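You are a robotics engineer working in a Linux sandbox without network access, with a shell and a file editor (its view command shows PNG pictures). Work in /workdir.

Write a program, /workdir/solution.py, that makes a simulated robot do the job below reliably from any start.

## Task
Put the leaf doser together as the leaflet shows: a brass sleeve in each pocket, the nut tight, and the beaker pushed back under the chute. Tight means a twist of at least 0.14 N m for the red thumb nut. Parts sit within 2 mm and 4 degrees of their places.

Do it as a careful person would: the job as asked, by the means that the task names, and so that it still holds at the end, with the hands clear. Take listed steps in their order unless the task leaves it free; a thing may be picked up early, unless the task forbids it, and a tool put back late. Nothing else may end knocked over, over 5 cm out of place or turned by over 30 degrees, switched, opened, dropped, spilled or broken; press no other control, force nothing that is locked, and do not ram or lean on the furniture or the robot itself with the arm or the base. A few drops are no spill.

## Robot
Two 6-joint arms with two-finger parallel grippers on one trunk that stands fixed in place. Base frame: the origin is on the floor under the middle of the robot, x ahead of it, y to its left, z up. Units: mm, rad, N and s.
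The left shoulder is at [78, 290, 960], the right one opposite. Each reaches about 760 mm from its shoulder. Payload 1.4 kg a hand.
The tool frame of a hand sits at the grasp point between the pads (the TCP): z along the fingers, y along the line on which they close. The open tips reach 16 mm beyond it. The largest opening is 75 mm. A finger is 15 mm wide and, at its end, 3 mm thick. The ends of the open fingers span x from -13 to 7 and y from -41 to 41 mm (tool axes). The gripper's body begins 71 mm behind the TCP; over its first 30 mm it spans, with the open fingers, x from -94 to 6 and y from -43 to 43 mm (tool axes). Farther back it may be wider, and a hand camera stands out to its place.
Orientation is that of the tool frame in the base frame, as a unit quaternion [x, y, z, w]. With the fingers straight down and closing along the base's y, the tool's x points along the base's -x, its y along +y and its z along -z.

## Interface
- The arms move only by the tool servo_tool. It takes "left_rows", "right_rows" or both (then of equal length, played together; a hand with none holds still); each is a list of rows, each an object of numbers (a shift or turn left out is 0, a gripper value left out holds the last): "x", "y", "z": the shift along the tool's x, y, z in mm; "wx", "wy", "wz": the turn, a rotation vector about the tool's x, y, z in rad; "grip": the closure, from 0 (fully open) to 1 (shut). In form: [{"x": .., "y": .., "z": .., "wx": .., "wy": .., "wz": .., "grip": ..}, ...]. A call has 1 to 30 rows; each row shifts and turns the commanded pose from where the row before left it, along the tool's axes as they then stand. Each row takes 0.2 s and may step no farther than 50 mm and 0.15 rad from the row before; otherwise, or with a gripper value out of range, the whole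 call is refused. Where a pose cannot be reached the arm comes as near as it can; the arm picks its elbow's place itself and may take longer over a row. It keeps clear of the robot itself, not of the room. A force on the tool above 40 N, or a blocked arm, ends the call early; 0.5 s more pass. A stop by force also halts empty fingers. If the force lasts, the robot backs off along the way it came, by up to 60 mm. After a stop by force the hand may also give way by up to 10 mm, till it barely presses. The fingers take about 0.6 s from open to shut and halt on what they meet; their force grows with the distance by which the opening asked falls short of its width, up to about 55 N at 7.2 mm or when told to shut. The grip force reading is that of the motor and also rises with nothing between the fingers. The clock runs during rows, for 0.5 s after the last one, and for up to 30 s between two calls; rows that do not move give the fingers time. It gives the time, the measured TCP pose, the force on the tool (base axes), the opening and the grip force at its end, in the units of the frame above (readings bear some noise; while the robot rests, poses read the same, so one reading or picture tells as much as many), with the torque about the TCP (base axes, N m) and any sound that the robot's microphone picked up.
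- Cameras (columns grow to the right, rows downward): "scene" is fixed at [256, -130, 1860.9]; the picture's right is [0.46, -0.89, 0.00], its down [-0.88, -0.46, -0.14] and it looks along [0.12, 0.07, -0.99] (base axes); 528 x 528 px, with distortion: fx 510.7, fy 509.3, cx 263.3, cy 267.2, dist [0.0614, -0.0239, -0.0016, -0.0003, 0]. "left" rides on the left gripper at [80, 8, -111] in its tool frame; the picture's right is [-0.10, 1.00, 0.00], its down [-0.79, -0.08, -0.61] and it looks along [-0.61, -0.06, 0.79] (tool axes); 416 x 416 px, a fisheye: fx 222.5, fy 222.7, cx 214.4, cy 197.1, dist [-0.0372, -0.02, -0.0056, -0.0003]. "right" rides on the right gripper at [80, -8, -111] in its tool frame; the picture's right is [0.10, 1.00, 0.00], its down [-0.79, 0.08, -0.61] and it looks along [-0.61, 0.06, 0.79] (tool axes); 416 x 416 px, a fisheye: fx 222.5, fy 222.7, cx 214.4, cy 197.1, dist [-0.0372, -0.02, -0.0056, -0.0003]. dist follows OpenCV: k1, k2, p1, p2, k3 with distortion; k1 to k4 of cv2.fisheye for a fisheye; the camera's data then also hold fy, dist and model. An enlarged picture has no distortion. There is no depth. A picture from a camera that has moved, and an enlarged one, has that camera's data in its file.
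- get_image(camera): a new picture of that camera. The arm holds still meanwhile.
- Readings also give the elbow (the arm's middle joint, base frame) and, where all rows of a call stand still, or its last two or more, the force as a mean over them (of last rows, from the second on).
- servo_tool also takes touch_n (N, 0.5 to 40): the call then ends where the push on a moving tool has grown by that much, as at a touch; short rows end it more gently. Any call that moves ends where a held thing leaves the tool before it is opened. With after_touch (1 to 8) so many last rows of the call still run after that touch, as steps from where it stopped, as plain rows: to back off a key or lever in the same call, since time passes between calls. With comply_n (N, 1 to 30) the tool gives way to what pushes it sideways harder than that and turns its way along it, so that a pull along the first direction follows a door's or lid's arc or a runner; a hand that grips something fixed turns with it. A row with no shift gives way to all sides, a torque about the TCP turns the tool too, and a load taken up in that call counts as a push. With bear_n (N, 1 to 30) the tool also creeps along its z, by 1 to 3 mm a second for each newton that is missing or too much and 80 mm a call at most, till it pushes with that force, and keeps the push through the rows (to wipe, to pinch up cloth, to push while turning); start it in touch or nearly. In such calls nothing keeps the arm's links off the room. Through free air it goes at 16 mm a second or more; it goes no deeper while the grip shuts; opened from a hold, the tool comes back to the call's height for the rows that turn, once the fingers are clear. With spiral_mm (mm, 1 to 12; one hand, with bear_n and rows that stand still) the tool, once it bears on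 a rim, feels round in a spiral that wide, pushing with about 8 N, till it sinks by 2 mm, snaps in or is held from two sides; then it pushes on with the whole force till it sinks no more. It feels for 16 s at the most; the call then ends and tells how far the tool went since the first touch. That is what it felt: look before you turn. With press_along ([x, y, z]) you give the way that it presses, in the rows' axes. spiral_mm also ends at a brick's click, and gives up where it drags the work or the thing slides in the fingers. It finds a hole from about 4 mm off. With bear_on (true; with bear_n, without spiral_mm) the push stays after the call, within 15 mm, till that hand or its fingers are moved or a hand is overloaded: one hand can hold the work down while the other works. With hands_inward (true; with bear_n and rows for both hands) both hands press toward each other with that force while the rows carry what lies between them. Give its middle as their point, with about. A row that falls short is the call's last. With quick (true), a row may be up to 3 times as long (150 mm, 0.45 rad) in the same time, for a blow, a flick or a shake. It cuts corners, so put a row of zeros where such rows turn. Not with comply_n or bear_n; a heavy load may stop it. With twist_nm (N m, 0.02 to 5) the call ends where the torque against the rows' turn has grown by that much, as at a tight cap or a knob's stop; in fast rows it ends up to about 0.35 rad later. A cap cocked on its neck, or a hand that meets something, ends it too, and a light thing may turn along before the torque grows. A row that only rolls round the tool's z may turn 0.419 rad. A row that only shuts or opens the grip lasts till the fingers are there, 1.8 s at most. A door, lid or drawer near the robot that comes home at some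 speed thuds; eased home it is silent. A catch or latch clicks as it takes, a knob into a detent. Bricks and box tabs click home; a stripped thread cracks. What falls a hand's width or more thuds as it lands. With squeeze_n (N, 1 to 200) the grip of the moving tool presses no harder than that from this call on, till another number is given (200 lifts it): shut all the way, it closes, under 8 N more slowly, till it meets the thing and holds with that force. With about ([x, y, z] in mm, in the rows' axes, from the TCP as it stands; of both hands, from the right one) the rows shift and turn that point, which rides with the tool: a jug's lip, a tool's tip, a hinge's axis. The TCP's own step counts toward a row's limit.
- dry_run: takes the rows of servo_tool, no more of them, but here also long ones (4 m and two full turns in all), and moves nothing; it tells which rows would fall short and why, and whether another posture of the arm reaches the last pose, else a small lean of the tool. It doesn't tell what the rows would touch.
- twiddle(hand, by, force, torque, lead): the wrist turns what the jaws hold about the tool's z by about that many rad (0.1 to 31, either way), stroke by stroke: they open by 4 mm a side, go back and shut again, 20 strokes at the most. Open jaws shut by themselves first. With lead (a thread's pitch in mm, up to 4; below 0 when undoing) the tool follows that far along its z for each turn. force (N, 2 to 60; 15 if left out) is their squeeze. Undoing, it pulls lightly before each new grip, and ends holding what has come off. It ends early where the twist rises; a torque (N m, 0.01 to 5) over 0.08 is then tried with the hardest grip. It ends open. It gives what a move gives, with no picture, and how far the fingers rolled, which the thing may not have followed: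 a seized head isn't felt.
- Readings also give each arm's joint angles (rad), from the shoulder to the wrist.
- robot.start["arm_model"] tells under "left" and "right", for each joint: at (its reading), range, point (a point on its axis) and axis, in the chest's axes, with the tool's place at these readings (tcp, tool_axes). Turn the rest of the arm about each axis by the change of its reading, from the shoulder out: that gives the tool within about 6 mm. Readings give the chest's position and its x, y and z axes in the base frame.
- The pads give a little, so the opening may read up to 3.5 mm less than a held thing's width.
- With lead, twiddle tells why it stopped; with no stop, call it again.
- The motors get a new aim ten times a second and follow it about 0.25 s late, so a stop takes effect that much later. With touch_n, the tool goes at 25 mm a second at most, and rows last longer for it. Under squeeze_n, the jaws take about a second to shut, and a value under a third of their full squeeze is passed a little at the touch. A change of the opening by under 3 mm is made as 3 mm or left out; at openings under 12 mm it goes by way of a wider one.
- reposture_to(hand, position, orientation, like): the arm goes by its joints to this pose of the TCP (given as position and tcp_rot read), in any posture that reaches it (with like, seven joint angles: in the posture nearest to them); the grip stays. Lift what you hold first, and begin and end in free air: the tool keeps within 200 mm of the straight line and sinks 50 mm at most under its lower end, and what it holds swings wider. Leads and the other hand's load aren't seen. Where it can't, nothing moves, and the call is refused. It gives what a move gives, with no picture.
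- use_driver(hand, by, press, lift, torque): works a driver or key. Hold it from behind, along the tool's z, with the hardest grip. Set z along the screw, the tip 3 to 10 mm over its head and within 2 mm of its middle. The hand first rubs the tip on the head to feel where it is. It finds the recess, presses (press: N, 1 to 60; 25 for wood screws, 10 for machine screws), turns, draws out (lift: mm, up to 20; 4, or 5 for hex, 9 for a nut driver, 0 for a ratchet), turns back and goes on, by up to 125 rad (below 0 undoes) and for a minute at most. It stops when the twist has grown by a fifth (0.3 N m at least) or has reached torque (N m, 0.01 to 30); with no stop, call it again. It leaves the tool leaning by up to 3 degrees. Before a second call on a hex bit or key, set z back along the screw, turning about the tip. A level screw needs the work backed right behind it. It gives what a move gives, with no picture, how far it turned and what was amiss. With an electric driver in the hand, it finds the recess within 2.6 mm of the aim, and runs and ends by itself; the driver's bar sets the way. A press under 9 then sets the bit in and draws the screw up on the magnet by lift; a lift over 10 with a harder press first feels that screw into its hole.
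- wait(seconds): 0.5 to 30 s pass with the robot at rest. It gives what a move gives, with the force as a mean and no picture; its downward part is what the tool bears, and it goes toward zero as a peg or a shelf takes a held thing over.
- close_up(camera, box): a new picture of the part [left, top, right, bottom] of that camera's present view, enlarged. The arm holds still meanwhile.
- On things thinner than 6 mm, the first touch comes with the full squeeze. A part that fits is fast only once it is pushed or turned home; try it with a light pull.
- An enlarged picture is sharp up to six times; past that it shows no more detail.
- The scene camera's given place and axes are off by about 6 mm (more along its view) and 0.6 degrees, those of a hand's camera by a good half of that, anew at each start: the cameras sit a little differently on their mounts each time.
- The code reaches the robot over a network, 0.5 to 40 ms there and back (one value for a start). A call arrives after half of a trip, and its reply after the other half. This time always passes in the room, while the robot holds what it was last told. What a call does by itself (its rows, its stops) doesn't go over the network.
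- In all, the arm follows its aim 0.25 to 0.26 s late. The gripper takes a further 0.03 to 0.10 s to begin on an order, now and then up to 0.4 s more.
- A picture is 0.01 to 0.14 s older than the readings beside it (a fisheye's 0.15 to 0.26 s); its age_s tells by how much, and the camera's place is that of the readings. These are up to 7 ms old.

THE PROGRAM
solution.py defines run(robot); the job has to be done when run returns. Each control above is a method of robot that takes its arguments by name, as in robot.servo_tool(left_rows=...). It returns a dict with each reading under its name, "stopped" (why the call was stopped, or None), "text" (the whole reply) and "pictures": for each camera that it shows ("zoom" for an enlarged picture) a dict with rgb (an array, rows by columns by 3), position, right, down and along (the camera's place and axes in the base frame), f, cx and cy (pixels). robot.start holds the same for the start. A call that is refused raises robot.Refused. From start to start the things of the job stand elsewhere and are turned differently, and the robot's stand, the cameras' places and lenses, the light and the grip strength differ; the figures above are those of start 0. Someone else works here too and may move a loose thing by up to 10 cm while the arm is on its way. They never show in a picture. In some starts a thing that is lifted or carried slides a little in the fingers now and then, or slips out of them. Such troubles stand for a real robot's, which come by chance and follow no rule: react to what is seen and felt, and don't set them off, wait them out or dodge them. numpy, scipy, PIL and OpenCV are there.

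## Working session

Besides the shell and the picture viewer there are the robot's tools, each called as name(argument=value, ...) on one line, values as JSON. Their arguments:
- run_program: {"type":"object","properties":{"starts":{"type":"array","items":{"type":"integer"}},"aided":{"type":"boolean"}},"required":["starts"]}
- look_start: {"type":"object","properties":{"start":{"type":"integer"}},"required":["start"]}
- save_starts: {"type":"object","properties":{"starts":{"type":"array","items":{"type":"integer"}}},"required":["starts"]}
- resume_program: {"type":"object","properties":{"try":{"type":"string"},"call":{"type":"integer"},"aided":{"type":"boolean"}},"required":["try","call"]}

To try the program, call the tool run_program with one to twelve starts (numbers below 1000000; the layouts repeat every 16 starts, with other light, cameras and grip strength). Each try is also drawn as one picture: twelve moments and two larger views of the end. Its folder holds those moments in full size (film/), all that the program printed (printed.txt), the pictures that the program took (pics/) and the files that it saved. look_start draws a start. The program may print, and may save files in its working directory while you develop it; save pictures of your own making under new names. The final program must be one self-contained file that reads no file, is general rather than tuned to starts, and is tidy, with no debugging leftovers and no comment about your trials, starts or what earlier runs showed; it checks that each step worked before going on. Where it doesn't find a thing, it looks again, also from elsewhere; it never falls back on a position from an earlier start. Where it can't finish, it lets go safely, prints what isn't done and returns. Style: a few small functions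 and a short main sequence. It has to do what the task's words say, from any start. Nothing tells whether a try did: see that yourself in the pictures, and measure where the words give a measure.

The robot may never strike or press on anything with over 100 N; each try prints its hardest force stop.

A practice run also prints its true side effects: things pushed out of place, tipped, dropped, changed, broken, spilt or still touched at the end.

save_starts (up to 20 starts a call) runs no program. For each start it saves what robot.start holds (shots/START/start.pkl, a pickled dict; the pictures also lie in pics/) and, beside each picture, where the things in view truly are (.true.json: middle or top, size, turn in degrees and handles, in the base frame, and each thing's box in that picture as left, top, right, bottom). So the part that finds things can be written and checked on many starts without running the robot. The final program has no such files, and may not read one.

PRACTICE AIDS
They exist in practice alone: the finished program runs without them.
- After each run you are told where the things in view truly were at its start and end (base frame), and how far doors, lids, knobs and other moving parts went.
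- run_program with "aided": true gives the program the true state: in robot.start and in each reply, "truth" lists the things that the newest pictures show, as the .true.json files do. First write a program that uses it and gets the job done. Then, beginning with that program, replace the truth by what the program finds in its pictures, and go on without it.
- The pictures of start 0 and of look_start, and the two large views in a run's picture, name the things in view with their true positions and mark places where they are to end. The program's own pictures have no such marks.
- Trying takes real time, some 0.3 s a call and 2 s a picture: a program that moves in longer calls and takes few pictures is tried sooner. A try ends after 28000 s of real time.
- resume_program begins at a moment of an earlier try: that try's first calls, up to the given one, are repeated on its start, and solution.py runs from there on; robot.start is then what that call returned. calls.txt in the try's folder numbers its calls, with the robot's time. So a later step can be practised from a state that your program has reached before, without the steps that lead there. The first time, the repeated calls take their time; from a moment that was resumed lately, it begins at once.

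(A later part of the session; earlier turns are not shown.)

```bash
cd /workdir; ls -d runs/014*; cat runs/014*/log.txt | cut -c1-110; tail -3 runs/014*/calls.txt
```

```text
runs/014_start13
134 ===== sleeve 5 1
134 plan left pitch 40 stage False 1
136   fit l sleeve 0.65 [ 1.7  0.4  1.8  0.2 -0.9  0.1] sd [4.9 5.1 1.9 0.6 0.5 6.9] -> [0.3 0.1 0.2 0.2 0.2 6
137   app [-1.  -0.5  0.5] q [-1.  -5.6  9.1 -6.5  0.4 -3.1] F [0.3, -0.4, 1.5]
139 taken 28.5 [ 0.3  0.  -1.   0.1 -0.1 -0.2]
141   app [-0.3  1.5 -5.3] q [-0.1 12.1 -7.4 10.8  6.6  1. ] F [0.2, -0.1, 1.5]
143   fit l held sleeve 0.60 [-0.4 -0.3 -0.9 -0.2  0.5 -0. ] sd [3.2 1.  2.5 1.7 4.6 1.7] -> [0.6 0.2 0.2 0.4 
143   fit l stand 0.58 [-1.1 -0.4 -1.7 -0.1  0.3  0. ] sd [3.9 3.1 2.6 0.4 0.6 0.5] -> [0.5 0.4 0.2 0.2 0.2 0.
143   fit l wheel 0.58 [ 0.  -0.1 -0.1 -0.  -0.  -0.1] sd [0.4 0.4 0.4 0.2 0.2 2.9] -> [0.2 0.1 0.2 0.2 0.1 0.
143 HIGH [-2.2  0.7 39.3  0.   1.4  0.2] cost 0.2089826709492804
144   app [ 1.5  0.  -0.5] q [  0.2   7.1 -11.6   5.5   4.1   0.4] F [1.0, -1.0, 0.9]
145   fit l held sleeve 0.58 [ 0.1 -0.  -0.  -0.  -0.1 -0. ] sd [0.5 0.3 0.4 0.5 0.9 0.5] -> [0.4 0.1 0.1 0.3 
145   fit l wheel 0.54 [ 0.2 -0.3  0.2 -0.  -0.1  0. ] sd [0.8 0.7 0.8 0.3 0.3 2.9] -> [0.4 0.1 0.2 0.2 0.2 0.
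145 HOVER [ 0.5  1.6 33.3  0.1  0.2  0.1]
146   app [ 5.1 -2.1  8.1] q [  1.9  -4.3 -13.4  -9.7  -0.6   0.4] F [0.1, -0.9, 3.3]
146 read [ 5.1 -2.1  8.1] [0.1, -0.9, 3.3]
147   fit l held sleeve 0.54 [-0.2  0.  -0.   0.1  0.5 -0. ] sd [3.2 1.  2.5 1.7 4.6 1.7] -> [0.9 0.2 0.2 0.4 
147   fit l wheel 0.57 [ 0.3 -0.  -0.3 -0.  -0.  -0.1] sd [0.8 0.7 0.8 0.3 0.3 2.9] -> [0.3 0.1 0.2 0.1 0.1 0.
147 PROBE [ 4.6  4.  29.5  0.8 -0.9  0.2]
148   app [-0.1  1.1  0.3] q [ 2.1 -2.5  2.7  0.4 -1.6 -1. ] F [-1.7, 1.0, -0.3]
149   fit l held sleeve 0.60 [ 0.  0. -0.  0. -0.  0.] sd [0.5 0.3 0.4 0.5 0.9 0.5] -> [0.4 0.1 0.1 0.3 0.4 0.
149   fit l wheel 0.55 [ 0.4 -0.3  0.1 -0.  -0.  -0.1] sd [0.8 0.7 0.8 0.2 0.2 2.9] -> [0.4 0.1 0.2 0.1 0.2 0.
149 HOVER [-1.3  0.8 34.1 -0.1  0.   0.2]
150   app [-0.2 -0.2  0.7] q [-0.4 -3.   3.5 -3.3 -0.6  1.9] F [0.2, -0.2, 1.1]
150 read [-0.2 -0.2  0.7] [0.2, -0.2, 1.1]
151   fit l held sleeve 0.53 [-0.1  0.4  0.2  0.3 -0.3  0. ] sd [3.2 1.  2.5 1.7 4.6 1.7] -> [1.1 0.2 0.2 0.4 
151   fit l wheel 0.54 [ 0.3  0.4  0.5  0.1 -0.2  0. ] sd [0.8 0.7 0.8 0.2 0.2 2.9] -> [0.3 0.1 0.1 0.1 0.1 0.
151 PROBE [-0.3 -0.2 21.2  0.4 -0.3 -0.1]
154   fit l sleeve 0.68 [-1.1  0.5 -1.  -0.2 -0.2  0.1] sd [1.4 1.2 3.3 1.7 1.7 1.8] -> [0.8 0.3 0.5 0.6 0.6 1
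154 END [-0.1  0.1 -0.4 -0.2 -0.4 -0. ]
154 ===== sleeve 6 5
154 plan left pitch 40 stage False 6
156   fit l sleeve 0.65 [-0.8  3.  -0.1  0.5 -0.5 -0. ] sd [4.8 4.8 1.7 0.6 0.5 6.9] -> [0.4 0.1 0.2 0.2 0.2 6
157   app [0.4 0.4 2. ] q [ 0.1 -2.7 -3.3  5.   2.7 -1.4] F [-0.9, 0.7, 1.0]
159 taken 28.1 [-1.7 -0.  -1.2 -0.  -0.1 -0.1]
161   app [-0.7  0.3 -1.7] q [ -0.6  10.3 -16.8  19.2   2.4  -5. ] F [0.4, -0.5, 0.7]
163   fit l held sleeve 0.70 [ 0.1 -0.1  0.9  0.   0.4  0. ] sd [3.2 1.  2.5 1.7 4.6 1.7] -> [0.5 0.2 0.2 0.4 
163   fit l stand 0.57 [-0.7 -1.1  1.2 -0.2  0.1  0. ] sd [2.9 3.1 2.2 0.5 0.4 0.5] -> [0.4 0.4 0.2 0.1 0.2 0.
163   fit l wheel 0.53 [-0.2 -0.2 -0.1 -0.1  0.1 -0. ] sd [0.4 0.4 0.3 0.2 0.2 2.9] -> [0.1 0.2 0.1 0.1 0.1 0.
163 HIGH [-0.4  0.8 42.3  0.5  0.9  0.3] cost 0.18654217733858905
164   app [-1.2  0.3 -3.3] q [-2.   1.9  7.6 -4.   3.5  1.9] F [0.1, -2.2, 0.3]
165   fit l held sleeve 0.63 [-0.1  0.1  0.1  0.  -0.  -0. ] sd [0.5 0.3 0.4 0.5 0.9 0.5] -> [0.4 0.2 0.1 0.3 
165   fit l wheel 0.46 [ 0.2  0.3  0.3  0.1 -0.   0.1] sd [0.8 0.7 0.8 0.3 0.3 2.9] -> [0.2 0.3 0.2 0.2 0.1 0.
165 HOVER [-1.7  0.3 30.4  0.4  0.3 -0.2]
166   app [0.7 0.4 1.7] q [ 2.9 -2.9 -1.2 -0.6 -6.6  3.9] F [0.8, -1.1, 0.4]
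166 read [0.7 0.4 1.7] [0.8, -1.1, 0.4]
167   fit l held sleeve 0.61 [-0.5  0.   0.   0.   0.1 -0. ] sd [3.2 1.  2.5 1.7 4.6 1.7] -> [1.5 0.2 0.3 0.4 
167   fit l wheel 0.47 [-0.  -0.3 -0.5 -0.1  0.1  0.1] sd [0.8 0.7 0.8 0.2 0.3 2.9] -> [0.2 0.3 0.2 0.1 0.1 0.
167 PROBE [ 0.4  0.4 23.3 -0.3 -0.1 -0.3]
170   fit l sleeve 0.59 [ 0.5  0.6  1.7 -0.1  0.1  0.1] sd [1.4 1.2 3.3 1.7 1.7 1.8] -> [1.  0.3 0.5 0.5 0.4 1
170 END [ 0.1  0.1  1.4 -0.2  0.2 -0. ]
170 ===== cover 7 8
170 plan right pitch 42 stage False 9
176   fit r cover 0.68 [ 0.2 -0.2 -1.5 -0.1  0.4 -0.2] sd [6.1 5.3 3.7 0.6 0.9 6.9] -> [0.2 0.3 0.4 0.3 0.4 0.
177   app [0.1 1.6 0.9] q [ 1.5 -2.5  4.2 -7.2  3.9  1.3] F [0.5, 0.0, 0.5]
179 taken 39.6 [-1.3 -0.  -0.1 -0.2 -0.4 -0.1]
181   app [-2.2 -1.9  2.2] q [ 0.3 -3.6 -7.4 20.5 -5.4 -0.4] F [3.1, 0.8, -1.4]
183   fit r held cover 0.53 [ 0.8  0.  -0.8  0.1 -0.4  0.5] sd [2.6 2.6 3.6 3.2 3.7 1.7] -> [0.1 0.3 0.2 0.3 0
183   fit r stand 0.65 [ 3.1  2.2  2.   0.4 -0.3 -0. ] sd [4.6 3.7 3.1 0.5 0.6 0.6] -> [0.3 0.3 0.7 0.2 0.2 0.
183 HIGH [-3.6 -3.1 38.6 -0.8  0.3  0.3] cost 0.12888166518598193
184   app [-0.5 -0.4  5.2] q [  0.7 -11.6   3.5   0.9  -3.7   1.9] F [1.8, 1.5, -1.1]
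185   fit r held cover 0.52 [-0. -0.  0.  0. -0.  0.] sd [0.5 0.5 0.6 0.7 0.7 0.5] -> [0.2 0.3 0.2 0.3 0.3 0.4
185   fit r stand 0.67 [-0.   0.4  0.2  0.  -0.   0. ] sd [1.2 0.9 1.2 0.2 0.2 0.3] -> [0.3 0.3 0.7 0.1 0.2 0.
185 HOVER [-0.2 -0.5 20.8  0.1 -0.4 -0.2]
186   app [-0.6  0.9  8.4] q [  2.4 -12.1  -7.4  10.4  -1.8   0.4] F [1.0, 0.0, 1.5]
186 read [-0.6  0.9  8.4] [1.0, 0.0, 1.5]
187   fit r held cover 0.54 [-0.2 -0.   0.4 -0.1  0.4 -0.1] sd [2.6 2.6 3.6 3.2 3.7 1.7] -> [0.2 0.4 0.3 0.4 0
187   fit r stand 0.66 [-0.2  0.6  0.1  0.   0.   0. ] sd [1.  0.8 1.  0.2 0.2 0.2] -> [0.3 0.3 0.6 0.1 0.1 0.
187 PROBE [-0.4  0.5 11.4  0.  -0.1 -0.1]
188   app [-1.4 -1.   5.7] q [ -0.6 -16.    8.4   2.    1.3  -2.4] F [-1.5, 0.0, -0.4]
189   fit r held cover 0.51 [ 0.  -0.1 -0.1 -0.1 -0.1  0. ] sd [0.5 0.5 0.6 0.7 0.7 0.5] -> [0.2 0.3 0.2 0.3 0
189   fit r stand 0.69 [-0.1 -0.5 -0.4 -0.1  0.   0. ] sd [1.  0.8 1.  0.2 0.2 0.2] -> [0.3 0.3 0.6 0.1 0.1 0.
189 HOVER [-1.2 -0.8 21.8  0.1 -0.4  0.1]
190   app [-0.1  0.4  4. ] q [ 2.2 -4.8 -5.7  6.5 -5.1 -0.6] F [0.1, -0.5, -0.4]
190 read [-0.1  0.4  4. ] [0.1, -0.5, -0.4]
191   fit r held cover 0.56 [-1.  -0.2  1.6 -1.3  2.4 -0.2] sd [2.6 2.6 3.6 3.2 3.7 1.7] -> [0.2 0.4 0.3 0.3 0
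191   fit r stand 0.67 [-0.   0.4  0.2  0.   0.   0. ] sd [1.  0.8 1.  0.2 0.2 0.2] -> [0.3 0.3 0.5 0.1 0.1 0.
191 PROBE [-0.9 -0.1  8.2 -1.4  2.1 -0.3]
192   app [-0.9  0.9 -4.9] q [ 2.7 12.2 -8.6  9.3 -1.7 -2.6] F [0.3, -0.6, 0.6]
193   fit r held cover 0.52 [ 0.  0.  0.  0. -0. -0.] sd [0.5 0.5 0.6 0.7 0.7 0.5] -> [0.2 0.3 0.2 0.3 0.3 0.4
193   fit r stand 0.67 [-0.1  0.1  0.1  0.  -0.   0. ] sd [1.1 0.9 1.  0.2 0.2 0.2] -> [0.3 0.3 0.5 0.1 0.1 0.
193 HOVER [-1.1  0.5 11.3 -0.5  0.6  0.2]
194   app [-0.1  0.3 -1.7] q [ 0.7  5.2 -4.8  4.4 -0.2 -1.2] F [0.6, -1.2, -1.2]
194 read [-0.1  0.3 -1.7] [0.6, -1.2, -1.2]
195   fit r held cover 0.54 [-0.1 -0.   0.1 -0.1  0.2 -0.1] sd [2.6 2.6 3.6 3.2 3.7 1.7] -> [0.2 0.5 0.3 0.4 0
195   fit r stand 0.65 [ 0.5  0.3  0.3 -0.  -0.1  0. ] sd [1.  0.8 1.  0.2 0.2 0.2] -> [0.3 0.3 0.5 0.1 0.1 0.
195 PROBE [-0.6 -0.1  1.2 -0.2  0.5 -0. ]
198   fit r cover 0.58 [-0.8 -0.5  1.3 -0.   0.1 -0.6] sd [1.3 1.1 3.3 1.7 1.7 1.7] -> [0.2 0.3 0.3 0.4 0.4 0.
198 END [-0.1 -0.   1.6  0.1 -0.  -0.5]
198 ===== nut 8 13
198 plan right pitch 40 stage False 13
200   fit r nut 0.54 [ 1.5  3.8 -3.   7.5 -3.9 -0. ] sd [5.2 6.5 5.4 8.6 8.6 6.9] -> [0.3 0.1 0.3 0.2 0.3 6.9]
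201   app [-1.4  1.1 -0.6] q [ 4.8 -1.7  5.  -5.5 -3.8  7.8] F [0.3, -1.1, 0.8]
203 taken 29.2 [-0.5 -0.   1.2 -0.   0.2  0.2]
201 430.4 s servo_tool
202 431.8 s servo_tool
203 434.3 s servo_tool
```

```bash
cd /workdir; ls; wc -l src/*.py dev/*.py; cat dev/build.sh; cat dev/cfg.txt
```

```text
dev
pics
runs
shots
show.py
solution.py
src
start0
   122 src/a_geometry.py
   236 src/b_shapes.py
   179 src/c_vision.py
   198 src/d_world.py
   202 src/e_arm.py
    99 src/f_plan.py
    62 src/g_cell.py
    94 src/h_job.py
    75 dev/base.py
    20 dev/cal1.py
    38 dev/cal2.py
    10 dev/cal3.py
    88 dev/dims.py
    29 dev/dims2.py
    23 dev/dims3.py
    11 dev/dims4.py
    18 dev/dims5.py
    45 dev/dv.py
    22 dev/fing.py
    20 dev/fing2.py
     6 dev/fm.py
    12 dev/fr1.py
    53 dev/hook.py
    42 dev/kin.py
    11 dev/lay.py
     7 dev/mont.py
    17 dev/shapes.py
  1206 dev/sol.py
    30 dev/sv.py
    35 dev/sv2.py
    17 dev/sv3.py
    28 dev/sv4.py
    18 dev/t1.py
    21 dev/t2.py
    16 dev/t3.py
     7 dev/t4.py
    10 dev/t5.py
    17 dev/t6.py
    14 dev/t7.py
    13 dev/t8.py
   166 dev/vis.py
    10 dev/x_cal.py
    29 dev/x_job.py
    34 dev/x_rep.py
    29 dev/x_survey.py
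  3439 total
#!/bin/bash
# usage: build.sh [extra dev file]  -> solution.py ; always also dev/sol.py
cd /workdir
python3 - "$@" <<'P'
import glob,sys
src='\n\n\n'.join(open(f).read().strip('\n') for f in sorted(glob.glob('src/[a-z]_*.py')))+'\n'
open('dev/sol.py','w').write(src)
if len(sys.argv)>1:
    open('solution.py','w').write(src+''.join('\n\n'+open(f).read() for f in sys.argv[1:] if f!='final'))
P
dict(until=9,call=134,state='/workdir/runs/013_start13/state134.pkl',start='/workdir/shots/13/start.pkl')
```

```bash
cd /workdir; cat src/a_geometry.py src/b_shapes.py
```

```text
"""Puts the leaf doser together.

Things are found by fitting their outlines to pictures, grasps are planned
against a model of the bench, and the hand cameras guide every fit.
Lengths are in mm, angles in rad, poses are 4 x 4 matrices in the base frame.
"""
from functools import cached_property
from itertools import product

import cv2
import numpy as np
from numpy.linalg import inv, norm
from scipy.spatial import ConvexHull
from scipy.spatial.transform import Rotation

X, Y, Z = 0, 1, 2
TURN = 2 * np.pi


class Trouble(Exception):
    """A step did not work."""


# ---------------------------------------------------------------- geometry

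def shift(x=0, y=0, z=0):
    T = np.tile(np.eye(4), np.broadcast(x, y, z).shape + (1, 1))
    T[..., X, 3], T[..., Y, 3], T[..., Z, 3] = x, y, z
    return T


def spin(axis, angle):
    i, j = (axis + 1) % 3, (axis + 2) % 3
    T = np.tile(np.eye(4), np.shape(angle) + (1, 1))
    T[..., i, i] = T[..., j, j] = np.cos(angle)
    T[..., i, j], T[..., j, i] = -np.sin(angle), np.sin(angle)
    return T


def step(six):
    """The pose made of a shift and a rotation vector."""
    T = shift(*six[:3])
    T[:3, :3] = Rotation.from_rotvec(six[3:]).as_matrix()
    return T


def between(A, B):
    """The step from pose A to pose B, in the axes of A."""
    T = inv(A) @ B
    return np.r_[T[:3, 3], Rotation.from_matrix(T[:3, :3]).as_rotvec()]


def carry(T, points):
    return np.atleast_2d(points) @ np.swapaxes(T[..., :3, :3], -1, -2) + T[..., None, :3, 3]


def angles(count):
    return np.arange(count) * TURN / count


def tilt(T):
    return np.arccos(np.clip(T[Z, Z], -1, 1))


def swing(a, b):
    """The smallest rotation that turns direction a into direction b."""
    axis = np.cross(a, b)
    return step(np.r_[0, 0, 0, axis * np.arctan2(norm(axis), np.dot(a, b)) / (norm(axis) + 1e-12)])


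def spread(*sigmas):
    return np.diag(np.square(sigmas, dtype=float))


# -------------------------------------------------------------- kinematics

SIDES = {'left': 1, 'right': -1}
LIMITS = np.array([[-2.58, -1.535, 0.4, -1.535, -1.535, -2.059], [2.58, 2.059, 3.054, 1.535, 1.535, 2.059]])
AXES = (Z, Y, Y, Y, Z, X)
UPPER, FORE, CRANK, WRIST = 264., 245., 60., 74.1
TOOL = spin(Y, TURN / 4) @ shift(44, 0, 166.3)


def links(side, q):
    """The frames of the six joints and of the tool."""
    offsets = (shift(60, 300 * side, 960), shift(20), shift(z=UPPER) @ spin(Y, -TURN / 4),
               shift(FORE, 0, CRANK), shift(WRIST), np.eye(4))
    frames = [np.eye(4)]
    for offset, axis, angle in zip(offsets, AXES, np.moveaxis(q, -1, 0)):
        frames.append(frames[-1] @ offset @ spin(axis, angle))
    return frames[1:] + [frames[-1] @ TOOL]


def solve(side, T):
    """The joint angles for tool poses; NaN where the arm is too short."""
    W = shift(-60, -300 * side, -960) @ T @ inv(TOOL)
    q0 = np.arctan2(W[..., Y, 3], W[..., X, 3])
    W = spin(Z, -q0) @ W
    bend = np.arctan2(-W[..., Z, X], W[..., X, X])
    out, up = W[..., X, 3] - 20 - WRIST * np.cos(bend), W[..., Z, 3] + WRIST * np.sin(bend)
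    fore = np.hypot(FORE, CRANK)
    cosine = (out ** 2 + up ** 2 - UPPER ** 2 - fore ** 2) / (2 * UPPER * fore)
    elbow = np.arccos(np.where(abs(cosine) < 1, cosine, np.nan))
    q1 = np.arctan2(out, up) - np.arctan2(fore * np.sin(elbow), UPPER + fore * cosine)
    q2 = elbow + np.arctan2(CRANK, FORE)
    return np.stack([q0, q1, q2, bend - q1 - q2 + TURN / 4, np.arcsin(np.clip(W[..., Y, X], -1, 1)),
                     np.arctan2(-W[..., Y, Z], W[..., Y, Y])], -1)


def slack(q):
    """How far the joints are from their limits."""
    return np.nan_to_num(np.minimum(q - LIMITS[0], LIMITS[1] - q), nan=-1).min(-1)


def weight_torques(side, q):
    """About what the arm's own weight puts on each joint, in N m."""
    frames = links(side, q)
    at = [frame[..., :3, 3] for frame in frames]
    masses = ((1, 1.3, (at[1] + at[2]) / 2), (2, 1.0, (at[2] + at[3]) / 2), (3, 0.45, (at[3] + at[4]) / 2),
              (5, 1.0, (at[4] + at[6]) / 2))
    return np.stack([sum(mass * (np.cross(centre - at[j], (0, 0, -9.81e-3)) * frames[j][..., :3, axis]).sum(-1)
                         for link, mass, centre in masses if link >= j) for j, axis in enumerate(AXES)], -1)
# ------------------------------------------------------------------ shapes

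class Shape:
    """A rigid thing of turned walls and convex blocks: what shows of it, what it hides, how near it is."""

    def __init__(self, spacing=1.5):
        self.spacing = spacing
        self.points, self.tangents, self.skin = np.zeros((0, 3)), np.zeros((0, 3)), np.zeros((0, 3))
        self.walls, self.holes, self.blocks, self.solids = [], [], [], []

    @cached_property
    def middle(self):
        return (self.points.min(0) + self.points.max(0)) / 2

    @cached_property
    def radius(self):
        return norm(self.points - self.middle, axis=1).max()

    def curve(self, points, tangents):
        self.points, self.tangents = np.vstack([self.points, points]), np.vstack([self.tangents, tangents])
        return self

    def ring(self, r, z, at=(0, 0), arc=(0, TURN)):
        a = np.linspace(*arc, int(r * (arc[1] - arc[0]) / self.spacing) + 6, endpoint=False)
        return self.curve(np.c_[at[X] + r * np.cos(a), at[Y] + r * np.sin(a), 0 * a + z],
                          np.c_[-np.sin(a), np.cos(a), 0 * a])

    def line(self, *corners):
        for a, b in zip(corners, corners[1:]):
            self.curve(*self.straight(np.array(a, float), np.array(b, float)))
        return self

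    def straight(self, a, b):
        count = int(norm(b - a) / self.spacing) + 1
        return a + np.outer((np.arange(count) + .5) / count, b - a), np.tile((b - a) / norm(b - a), (count, 1))

    def wall(self, a, b, at=(0, 0)):
        """The surface of revolution between two (r, z) corners, with points strewn over it."""
        k = np.arange(int((a[0] + b[0]) * norm(np.subtract(a, b)) / (8 * self.spacing ** 2)))
        r, z = (a + np.outer((k + .5) / max(len(k), 1), np.subtract(b, a))).T
        self.skin = np.vstack([self.skin, np.c_[at[X] + r * np.cos(2.4 * k), at[Y] + r * np.sin(2.4 * k), z]])
        self.walls += [(*at, *a, *b)] if a[0] or b[0] else []

    def lathe(self, profile, at=(0, 0), smooth=()):
        """A turned body from its closed (r, z) profile; the corners listed as smooth show no edge."""
        for a, b in zip(profile, profile[1:] + profile[:1]):
            self.wall(a, b, at)
        for i, (r, z) in enumerate(profile):
            if r and i not in smooth:
                self.ring(r, z, at)
        return self.solid(profile, at)

    def solid(self, profile, at=(0, 0)):
        corners = np.array(profile + [(-r, z) for r, z in profile[::-1]])
        low, size = corners[:, 1].min(), np.ptp(corners, axis=0) + 20
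        inside = np.zeros((int(size[1] * 2), int(size[0] * 2)), np.uint8)
        for half in np.split(corners, 2):
            cv2.fillPoly(inside, [np.round((half + (size[0] // 2, 10 - low)) * 2).astype(np.int32)], 1)
        depth, gap = (cv2.distanceTransform(mask, cv2.DIST_L2, 0) / 2 for mask in (inside, 1 - inside))
        self.solids.append((np.array([*at, low - 10]), (gap - depth)[:, int(size[0] // 2) * 2:]))
        return self

    def bore(self, profile, at):
        self.holes.append((*at, *profile[-1]))
        self.holes.append((*at, *profile[0]))
        self.walls += [(*at, *a, *b) for a, b in zip(profile, profile[1:])]
        for r, z in profile:
            self.ring(r, z, at)
        return self

    def block(self, corners):
        self.blocks.append(np.unique(ConvexHull(corners).equations.round(6), axis=0))
        return self

    def box(self, xs, ys, zs, T=np.eye(4), posts=False):
        outline = [(xs[0], ys[0]), (xs[1], ys[0]), (xs[1], ys[1]), (xs[0], ys[1]), (xs[0], ys[0])]
        low, high = (carry(T, [(*corner, z) for corner in outline]) for z in zs)
        for corners in list(zip(low, high))[:4] if posts else [high]:
            self.line(*corners)
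        return self.block(np.vstack([low, high]))

    def plate(self, r, zs):
        """A disc drawn out to an ear, with edges at the given heights."""
        a = np.arccos((r - 14) / PIN)
        c, s = np.cos(a), np.sin(a)
        for z in zs:
            self.ring(r, z, arc=(a, TURN - a)).ring(14, z, (PIN, 0), (-a, a))
            for side in (1, -1):
                self.line((r * c, side * r * s, z), (PIN + 14 * c, side * 14 * s, z))
        low, high = zs[0], zs[-1]
        self.lathe([(0, low), (r, low), (r, high), (0, high)], smooth=(1, 2))
        ear = ((r - 8, 30), (PIN + 14 * c, 14 * s), (PIN + 14, 4))
        return self.block([(x, side * y, z) for x, y in ear for side in (1, -1) for z in (low, high)])

    def edges(self, eye):
        """Points and tangents of the edges and of the silhouette as seen from the eye."""
        found = [(self.points, self.tangents)]
        for x, y, r0, z0, r1, z1 in self.walls:
            if abs(z1 - z0) > 1.4:
                cosine = (r0 + (r1 - r0) * (eye[Z] - z0) / (z1 - z0)) / (np.hypot(eye[X] - x, eye[Y] - y) + 1e-9)
                for a in (np.arccos(cosine), -np.arccos(cosine)) if abs(cosine) < 1 else ():
                    a += np.arctan2(eye[Y] - y, eye[X] - x)
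                    found.append(self.straight(*(np.array([x + r * np.cos(a), y + r * np.sin(a), z])
                                                 for r, z in ((r0, z0), (r1, z1)))))
        return (np.vstack(column) for column in zip(*found))

    @np.errstate(all='ignore')
    def hides(self, points, eye):
        rays = (eye - points) / norm(eye - points, axis=1, keepdims=True)
        hidden = np.zeros(len(points), bool)
        for x, y, r0, z0, r1, z1 in self.walls:
            flat = points[:, :2] - (x, y)
            if z0 == z1:
                t = (z0 - points[:, Z]) / rays[:, Z]
                hit = flat + t[:, None] * rays[:, :2]
                r = np.hypot(*hit.T)
                face = (t > 0.3) & (r > min(r0, r1)) & (r < max(r0, r1))
                for hx, hy, hr, hz in self.holes:
                    face &= hz != z0 or np.hypot(*(hit + (x - hx, y - hy)).T) > hr
                hidden |= face
                continue
            slope = (r1 - r0) / (z1 - z0)
            r, rate = r0 + slope * (points[:, Z] - z0), slope * rays[:, Z]
            a, b = (rays[:, :2] ** 2).sum(1) - rate ** 2, (flat * rays[:, :2]).sum(1) - r * rate
            root = np.sqrt(b * b - a * ((flat ** 2).sum(1) - r * r))
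            for t in ((root - b) / a, (-root - b) / a):
                z = points[:, Z] + t * rays[:, Z]
                hidden |= (t > 0.3) & (z > min(z0, z1)) & (z < max(z0, z1))
        for planes in self.blocks:
            rate = rays @ planes[:, :3].T + 1e-12
            t = -(points @ planes[:, :3].T + planes[:, 3]) / rate
            hidden |= np.where(rate > 0, t, 1e9).min(1) > np.where(rate < 0, t, 0).max(1).clip(0) + 0.3
        return hidden

    def distance(self, points):
        nearest = np.full(points.shape[:-1], 1e3)
        for origin, grid in self.solids:
            r, z = np.hypot(points[..., X] - origin[X], points[..., Y] - origin[Y]), points[..., Z] - origin[Z]
            i, j = (2 * z).round().clip(0, len(grid) - 1), (2 * r).round().clip(0, grid.shape[1] - 1)
            beyond = np.hypot(z - i / 2, r - j / 2)
            nearest = np.minimum(nearest, grid[i.astype(int), j.astype(int)] + (beyond - 0.4).clip(0) * 0.9)
        for planes in self.blocks:
            nearest = np.minimum(nearest, (points @ planes[:, :3].T + planes[:, 3]).max(-1))
        return nearest


# Measures of the doser, from the point where its spindle's axis meets the board.
PIN, PITCH_CIRCLE, BASE_TOP, DECK_TOP, BOARD, BOARD_TOP = 73, 40, 11.6, 112, 10, 740
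BASE_X, BASE_Y, BOARD_X, BOARD_Y = (-114.8, 89.8), (-74.8, 74.8), (-123, 117.5), (-360, 360)
TABLE_X, TABLE_Y = (-172.5, 620), (-670, 630)
POCKETS = spin(Z, angles(5)) @ shift(PITCH_CIRCLE)
FINGER = np.array([(6.6, 14.7, -29.5), (6.3, 7.7, -12), (5.6, 3.1, 15.7), (5.6, 0, 15.7), (-5, 0, 14.3),
                   (-18.3, 0.2, 0.5), (-48.9, 2.15, -34.5), (6.9, 1.7, -29.5), (7, 30, -65), (7, 3, -65), (-65, 3, -65)])


def make_stand():
    stand = Shape(2).plate(63, (100, 107, DECK_TOP))
    stand.bore([(18.6, DECK_TOP), (18.6, 107), (14.8, 107), (14.8, 100)], (-PITCH_CIRCLE, 0))
    stand.lathe([(0, DECK_TOP), (6, DECK_TOP), (6, 153.5), (4.7, 155), (3.8, 155), (3.8, 165.5), (2.9, 167), (0, 167)],
                smooth=(2, 4, 5))
    stand.lathe([(0, DECK_TOP), (9, DECK_TOP), (9, 142.4), (5, 142.4), (5, 155), (2, 160), (0, 160)], (PIN, 0), (4,))
    stand.box(BASE_X, BASE_Y, (0, BASE_TOP)).box((30.4, 65.6), (-17, 17), (BASE_TOP, 100), posts=True)
    for a in (-.87, 0, .87):
        stand.box((22.5, 26.5), (-10.5, 10.5), (BASE_TOP, 23.5), shift(-PITCH_CIRCLE) @ spin(Z, a))
    return stand


def make_board():
    board = Shape(6).box(BOARD_X, BOARD_Y, (-BOARD, 0))
    board.spacing = 2
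    board.lathe([(14.7, 0), (20.6, 0), (20.6, 16), (14.7, 16)], (-77.5, 135))
    return board.lathe([(15.7, 0), (21.6, 0), (21.6, 20), (15.7, 20)], (47.5, -290))


def make_wheel():
    wheel = Shape().lathe([(6.45, 0), (59.7, 0), (59.7, 30), (12, 30), (12, 41), (11, 42), (6.45, 42)], smooth=(4,))
    for pocket in POCKETS:
        wheel.bore([(15.45, 30), (15.45, 0)], pocket[:2, 3])
    return wheel


def make_cover():
    cover = Shape().plate(62, (0, 12)).bore([(12.5, 12), (12.5, 0)], (0, 0)).bore([(5.6, 12), (5.6, 0)], (PIN, 0))
    return cover.lathe([(16.6, 12), (20, 12), (20, 28), (16.6, 28)], (PITCH_CIRCLE, 0))


def make_leaflet():
    return Shape(6).box((-206, 206), (0, 304), (-3, 0), spin(Z, -TURN / 4) @ spin(X, 1.05)).block(
        [(x, y, z) for x, z in ((4, 0), (190, 0), (150, 255)) for y in (-206, 206)])


def make_fingers(gap):
    fingers = Shape(1)
    for side in (1, -1):
        corners = (FINGER + (0, gap / 2, 0)) * (1, side, 1)
        fingers.line(*corners[:7]).block(corners[1:8]).block(corners[[0, 1, 6, 7, 8, 9, 10]])
    return fingers


def make_hand(side):
    """Spheres round hand and camera, margins included: x, y, z, radius, and the shift in y for each mm of gap."""
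    finger = Shape(7).line(*FINGER[[8, 0, 1, 2, 4, 5, 6, 10]]).line(*FINGER[[3, 7, 9]]).line(*FINGER[[0, 6]]).points
    spheres = [(x, way * y, z, 1 + max(0, -z / 15), way / 2) for x, y, z in [*finger, *FINGER] for way in (1, -1)]
    spheres += [(x, y, z, 13, 0) for x in (-86, -58, -30, -2) for y in (-35, 0, 35) for z in (-79, -95)]
    spheres += [(-44, 0, z, 40, 0) for z in (-115, -140, -166)] + [(x, 0, -135, 18, 0) for x in (5, 30, 55)]
    return np.array(spheres + [(89, 8 * side, -123, 29, 0)])


def union(*shapes):
    whole = Shape(shapes[0].spacing)
    for shape in shapes:
        whole.curve(shape.points, shape.tangents)
        whole.walls, whole.holes = whole.walls + shape.walls, whole.holes + shape.holes
        whole.blocks, whole.solids = whole.blocks + shape.blocks, whole.solids + shape.solids
    return whole


SHAPES = {
    'stand': make_stand(),
    'board': make_board(),
    'table': Shape(20).box(TABLE_X, TABLE_Y, (-BOARD - 30, -BOARD)),
    'leaflet': make_leaflet(),
    'robot': Shape(50).box((-150, 105), (-420, 420), (0, 900)).box((-150, 80), (-130, 130), (900, 1500)),
    'chute': Shape(1).lathe([(9.3, 0), (11.3, 0), (14.2, 8), (14.2, 34), (18, 34), (18, 39), (12.3, 39), (12.3, 8)],
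                            smooth=(2, 7)),
    'wheel': make_wheel(),
    'sleeve': Shape(1).lathe([(12.3, 0), (14, 0), (14.9, 2.5), (14.9, 27.5), (14, 30), (12.3, 30)], smooth=(2, 3)),
    'cover': make_cover(),
    'nut': Shape(1).lathe([(4, 0), (15, 0), (15, 3), (8.8, 3), (8.8, 19), (15.2, 19), (15.2, 31), (4, 32)]),
    'hopper': Shape(2).lathe([(12.5, 0), (14.4, 0), (15.7, 3), (15.7, 36.5), (40, 73), (40, 115), (38.4, 115),
                              (38.4, 73.5), (12.5, 37)], smooth=(2, 3, 4, 7, 8)),
    'lid': Shape().lathe([(0, 0), (34, 0), (37, 7.7), (41, 7.7), (41, 10), (40.3, 12), (9, 12), (9, 26.5), (7.5, 28),
                          (0, 28)], smooth=(4, 7)),
    'beaker': Shape(1).lathe([(0, 0), (21.5, 0), (21.5, 42), (19.9, 42), (19.9, 2), (0, 2)]),
}
SHAPES['stand and board'] = union(SHAPES['stand'], SHAPES['board'])
```

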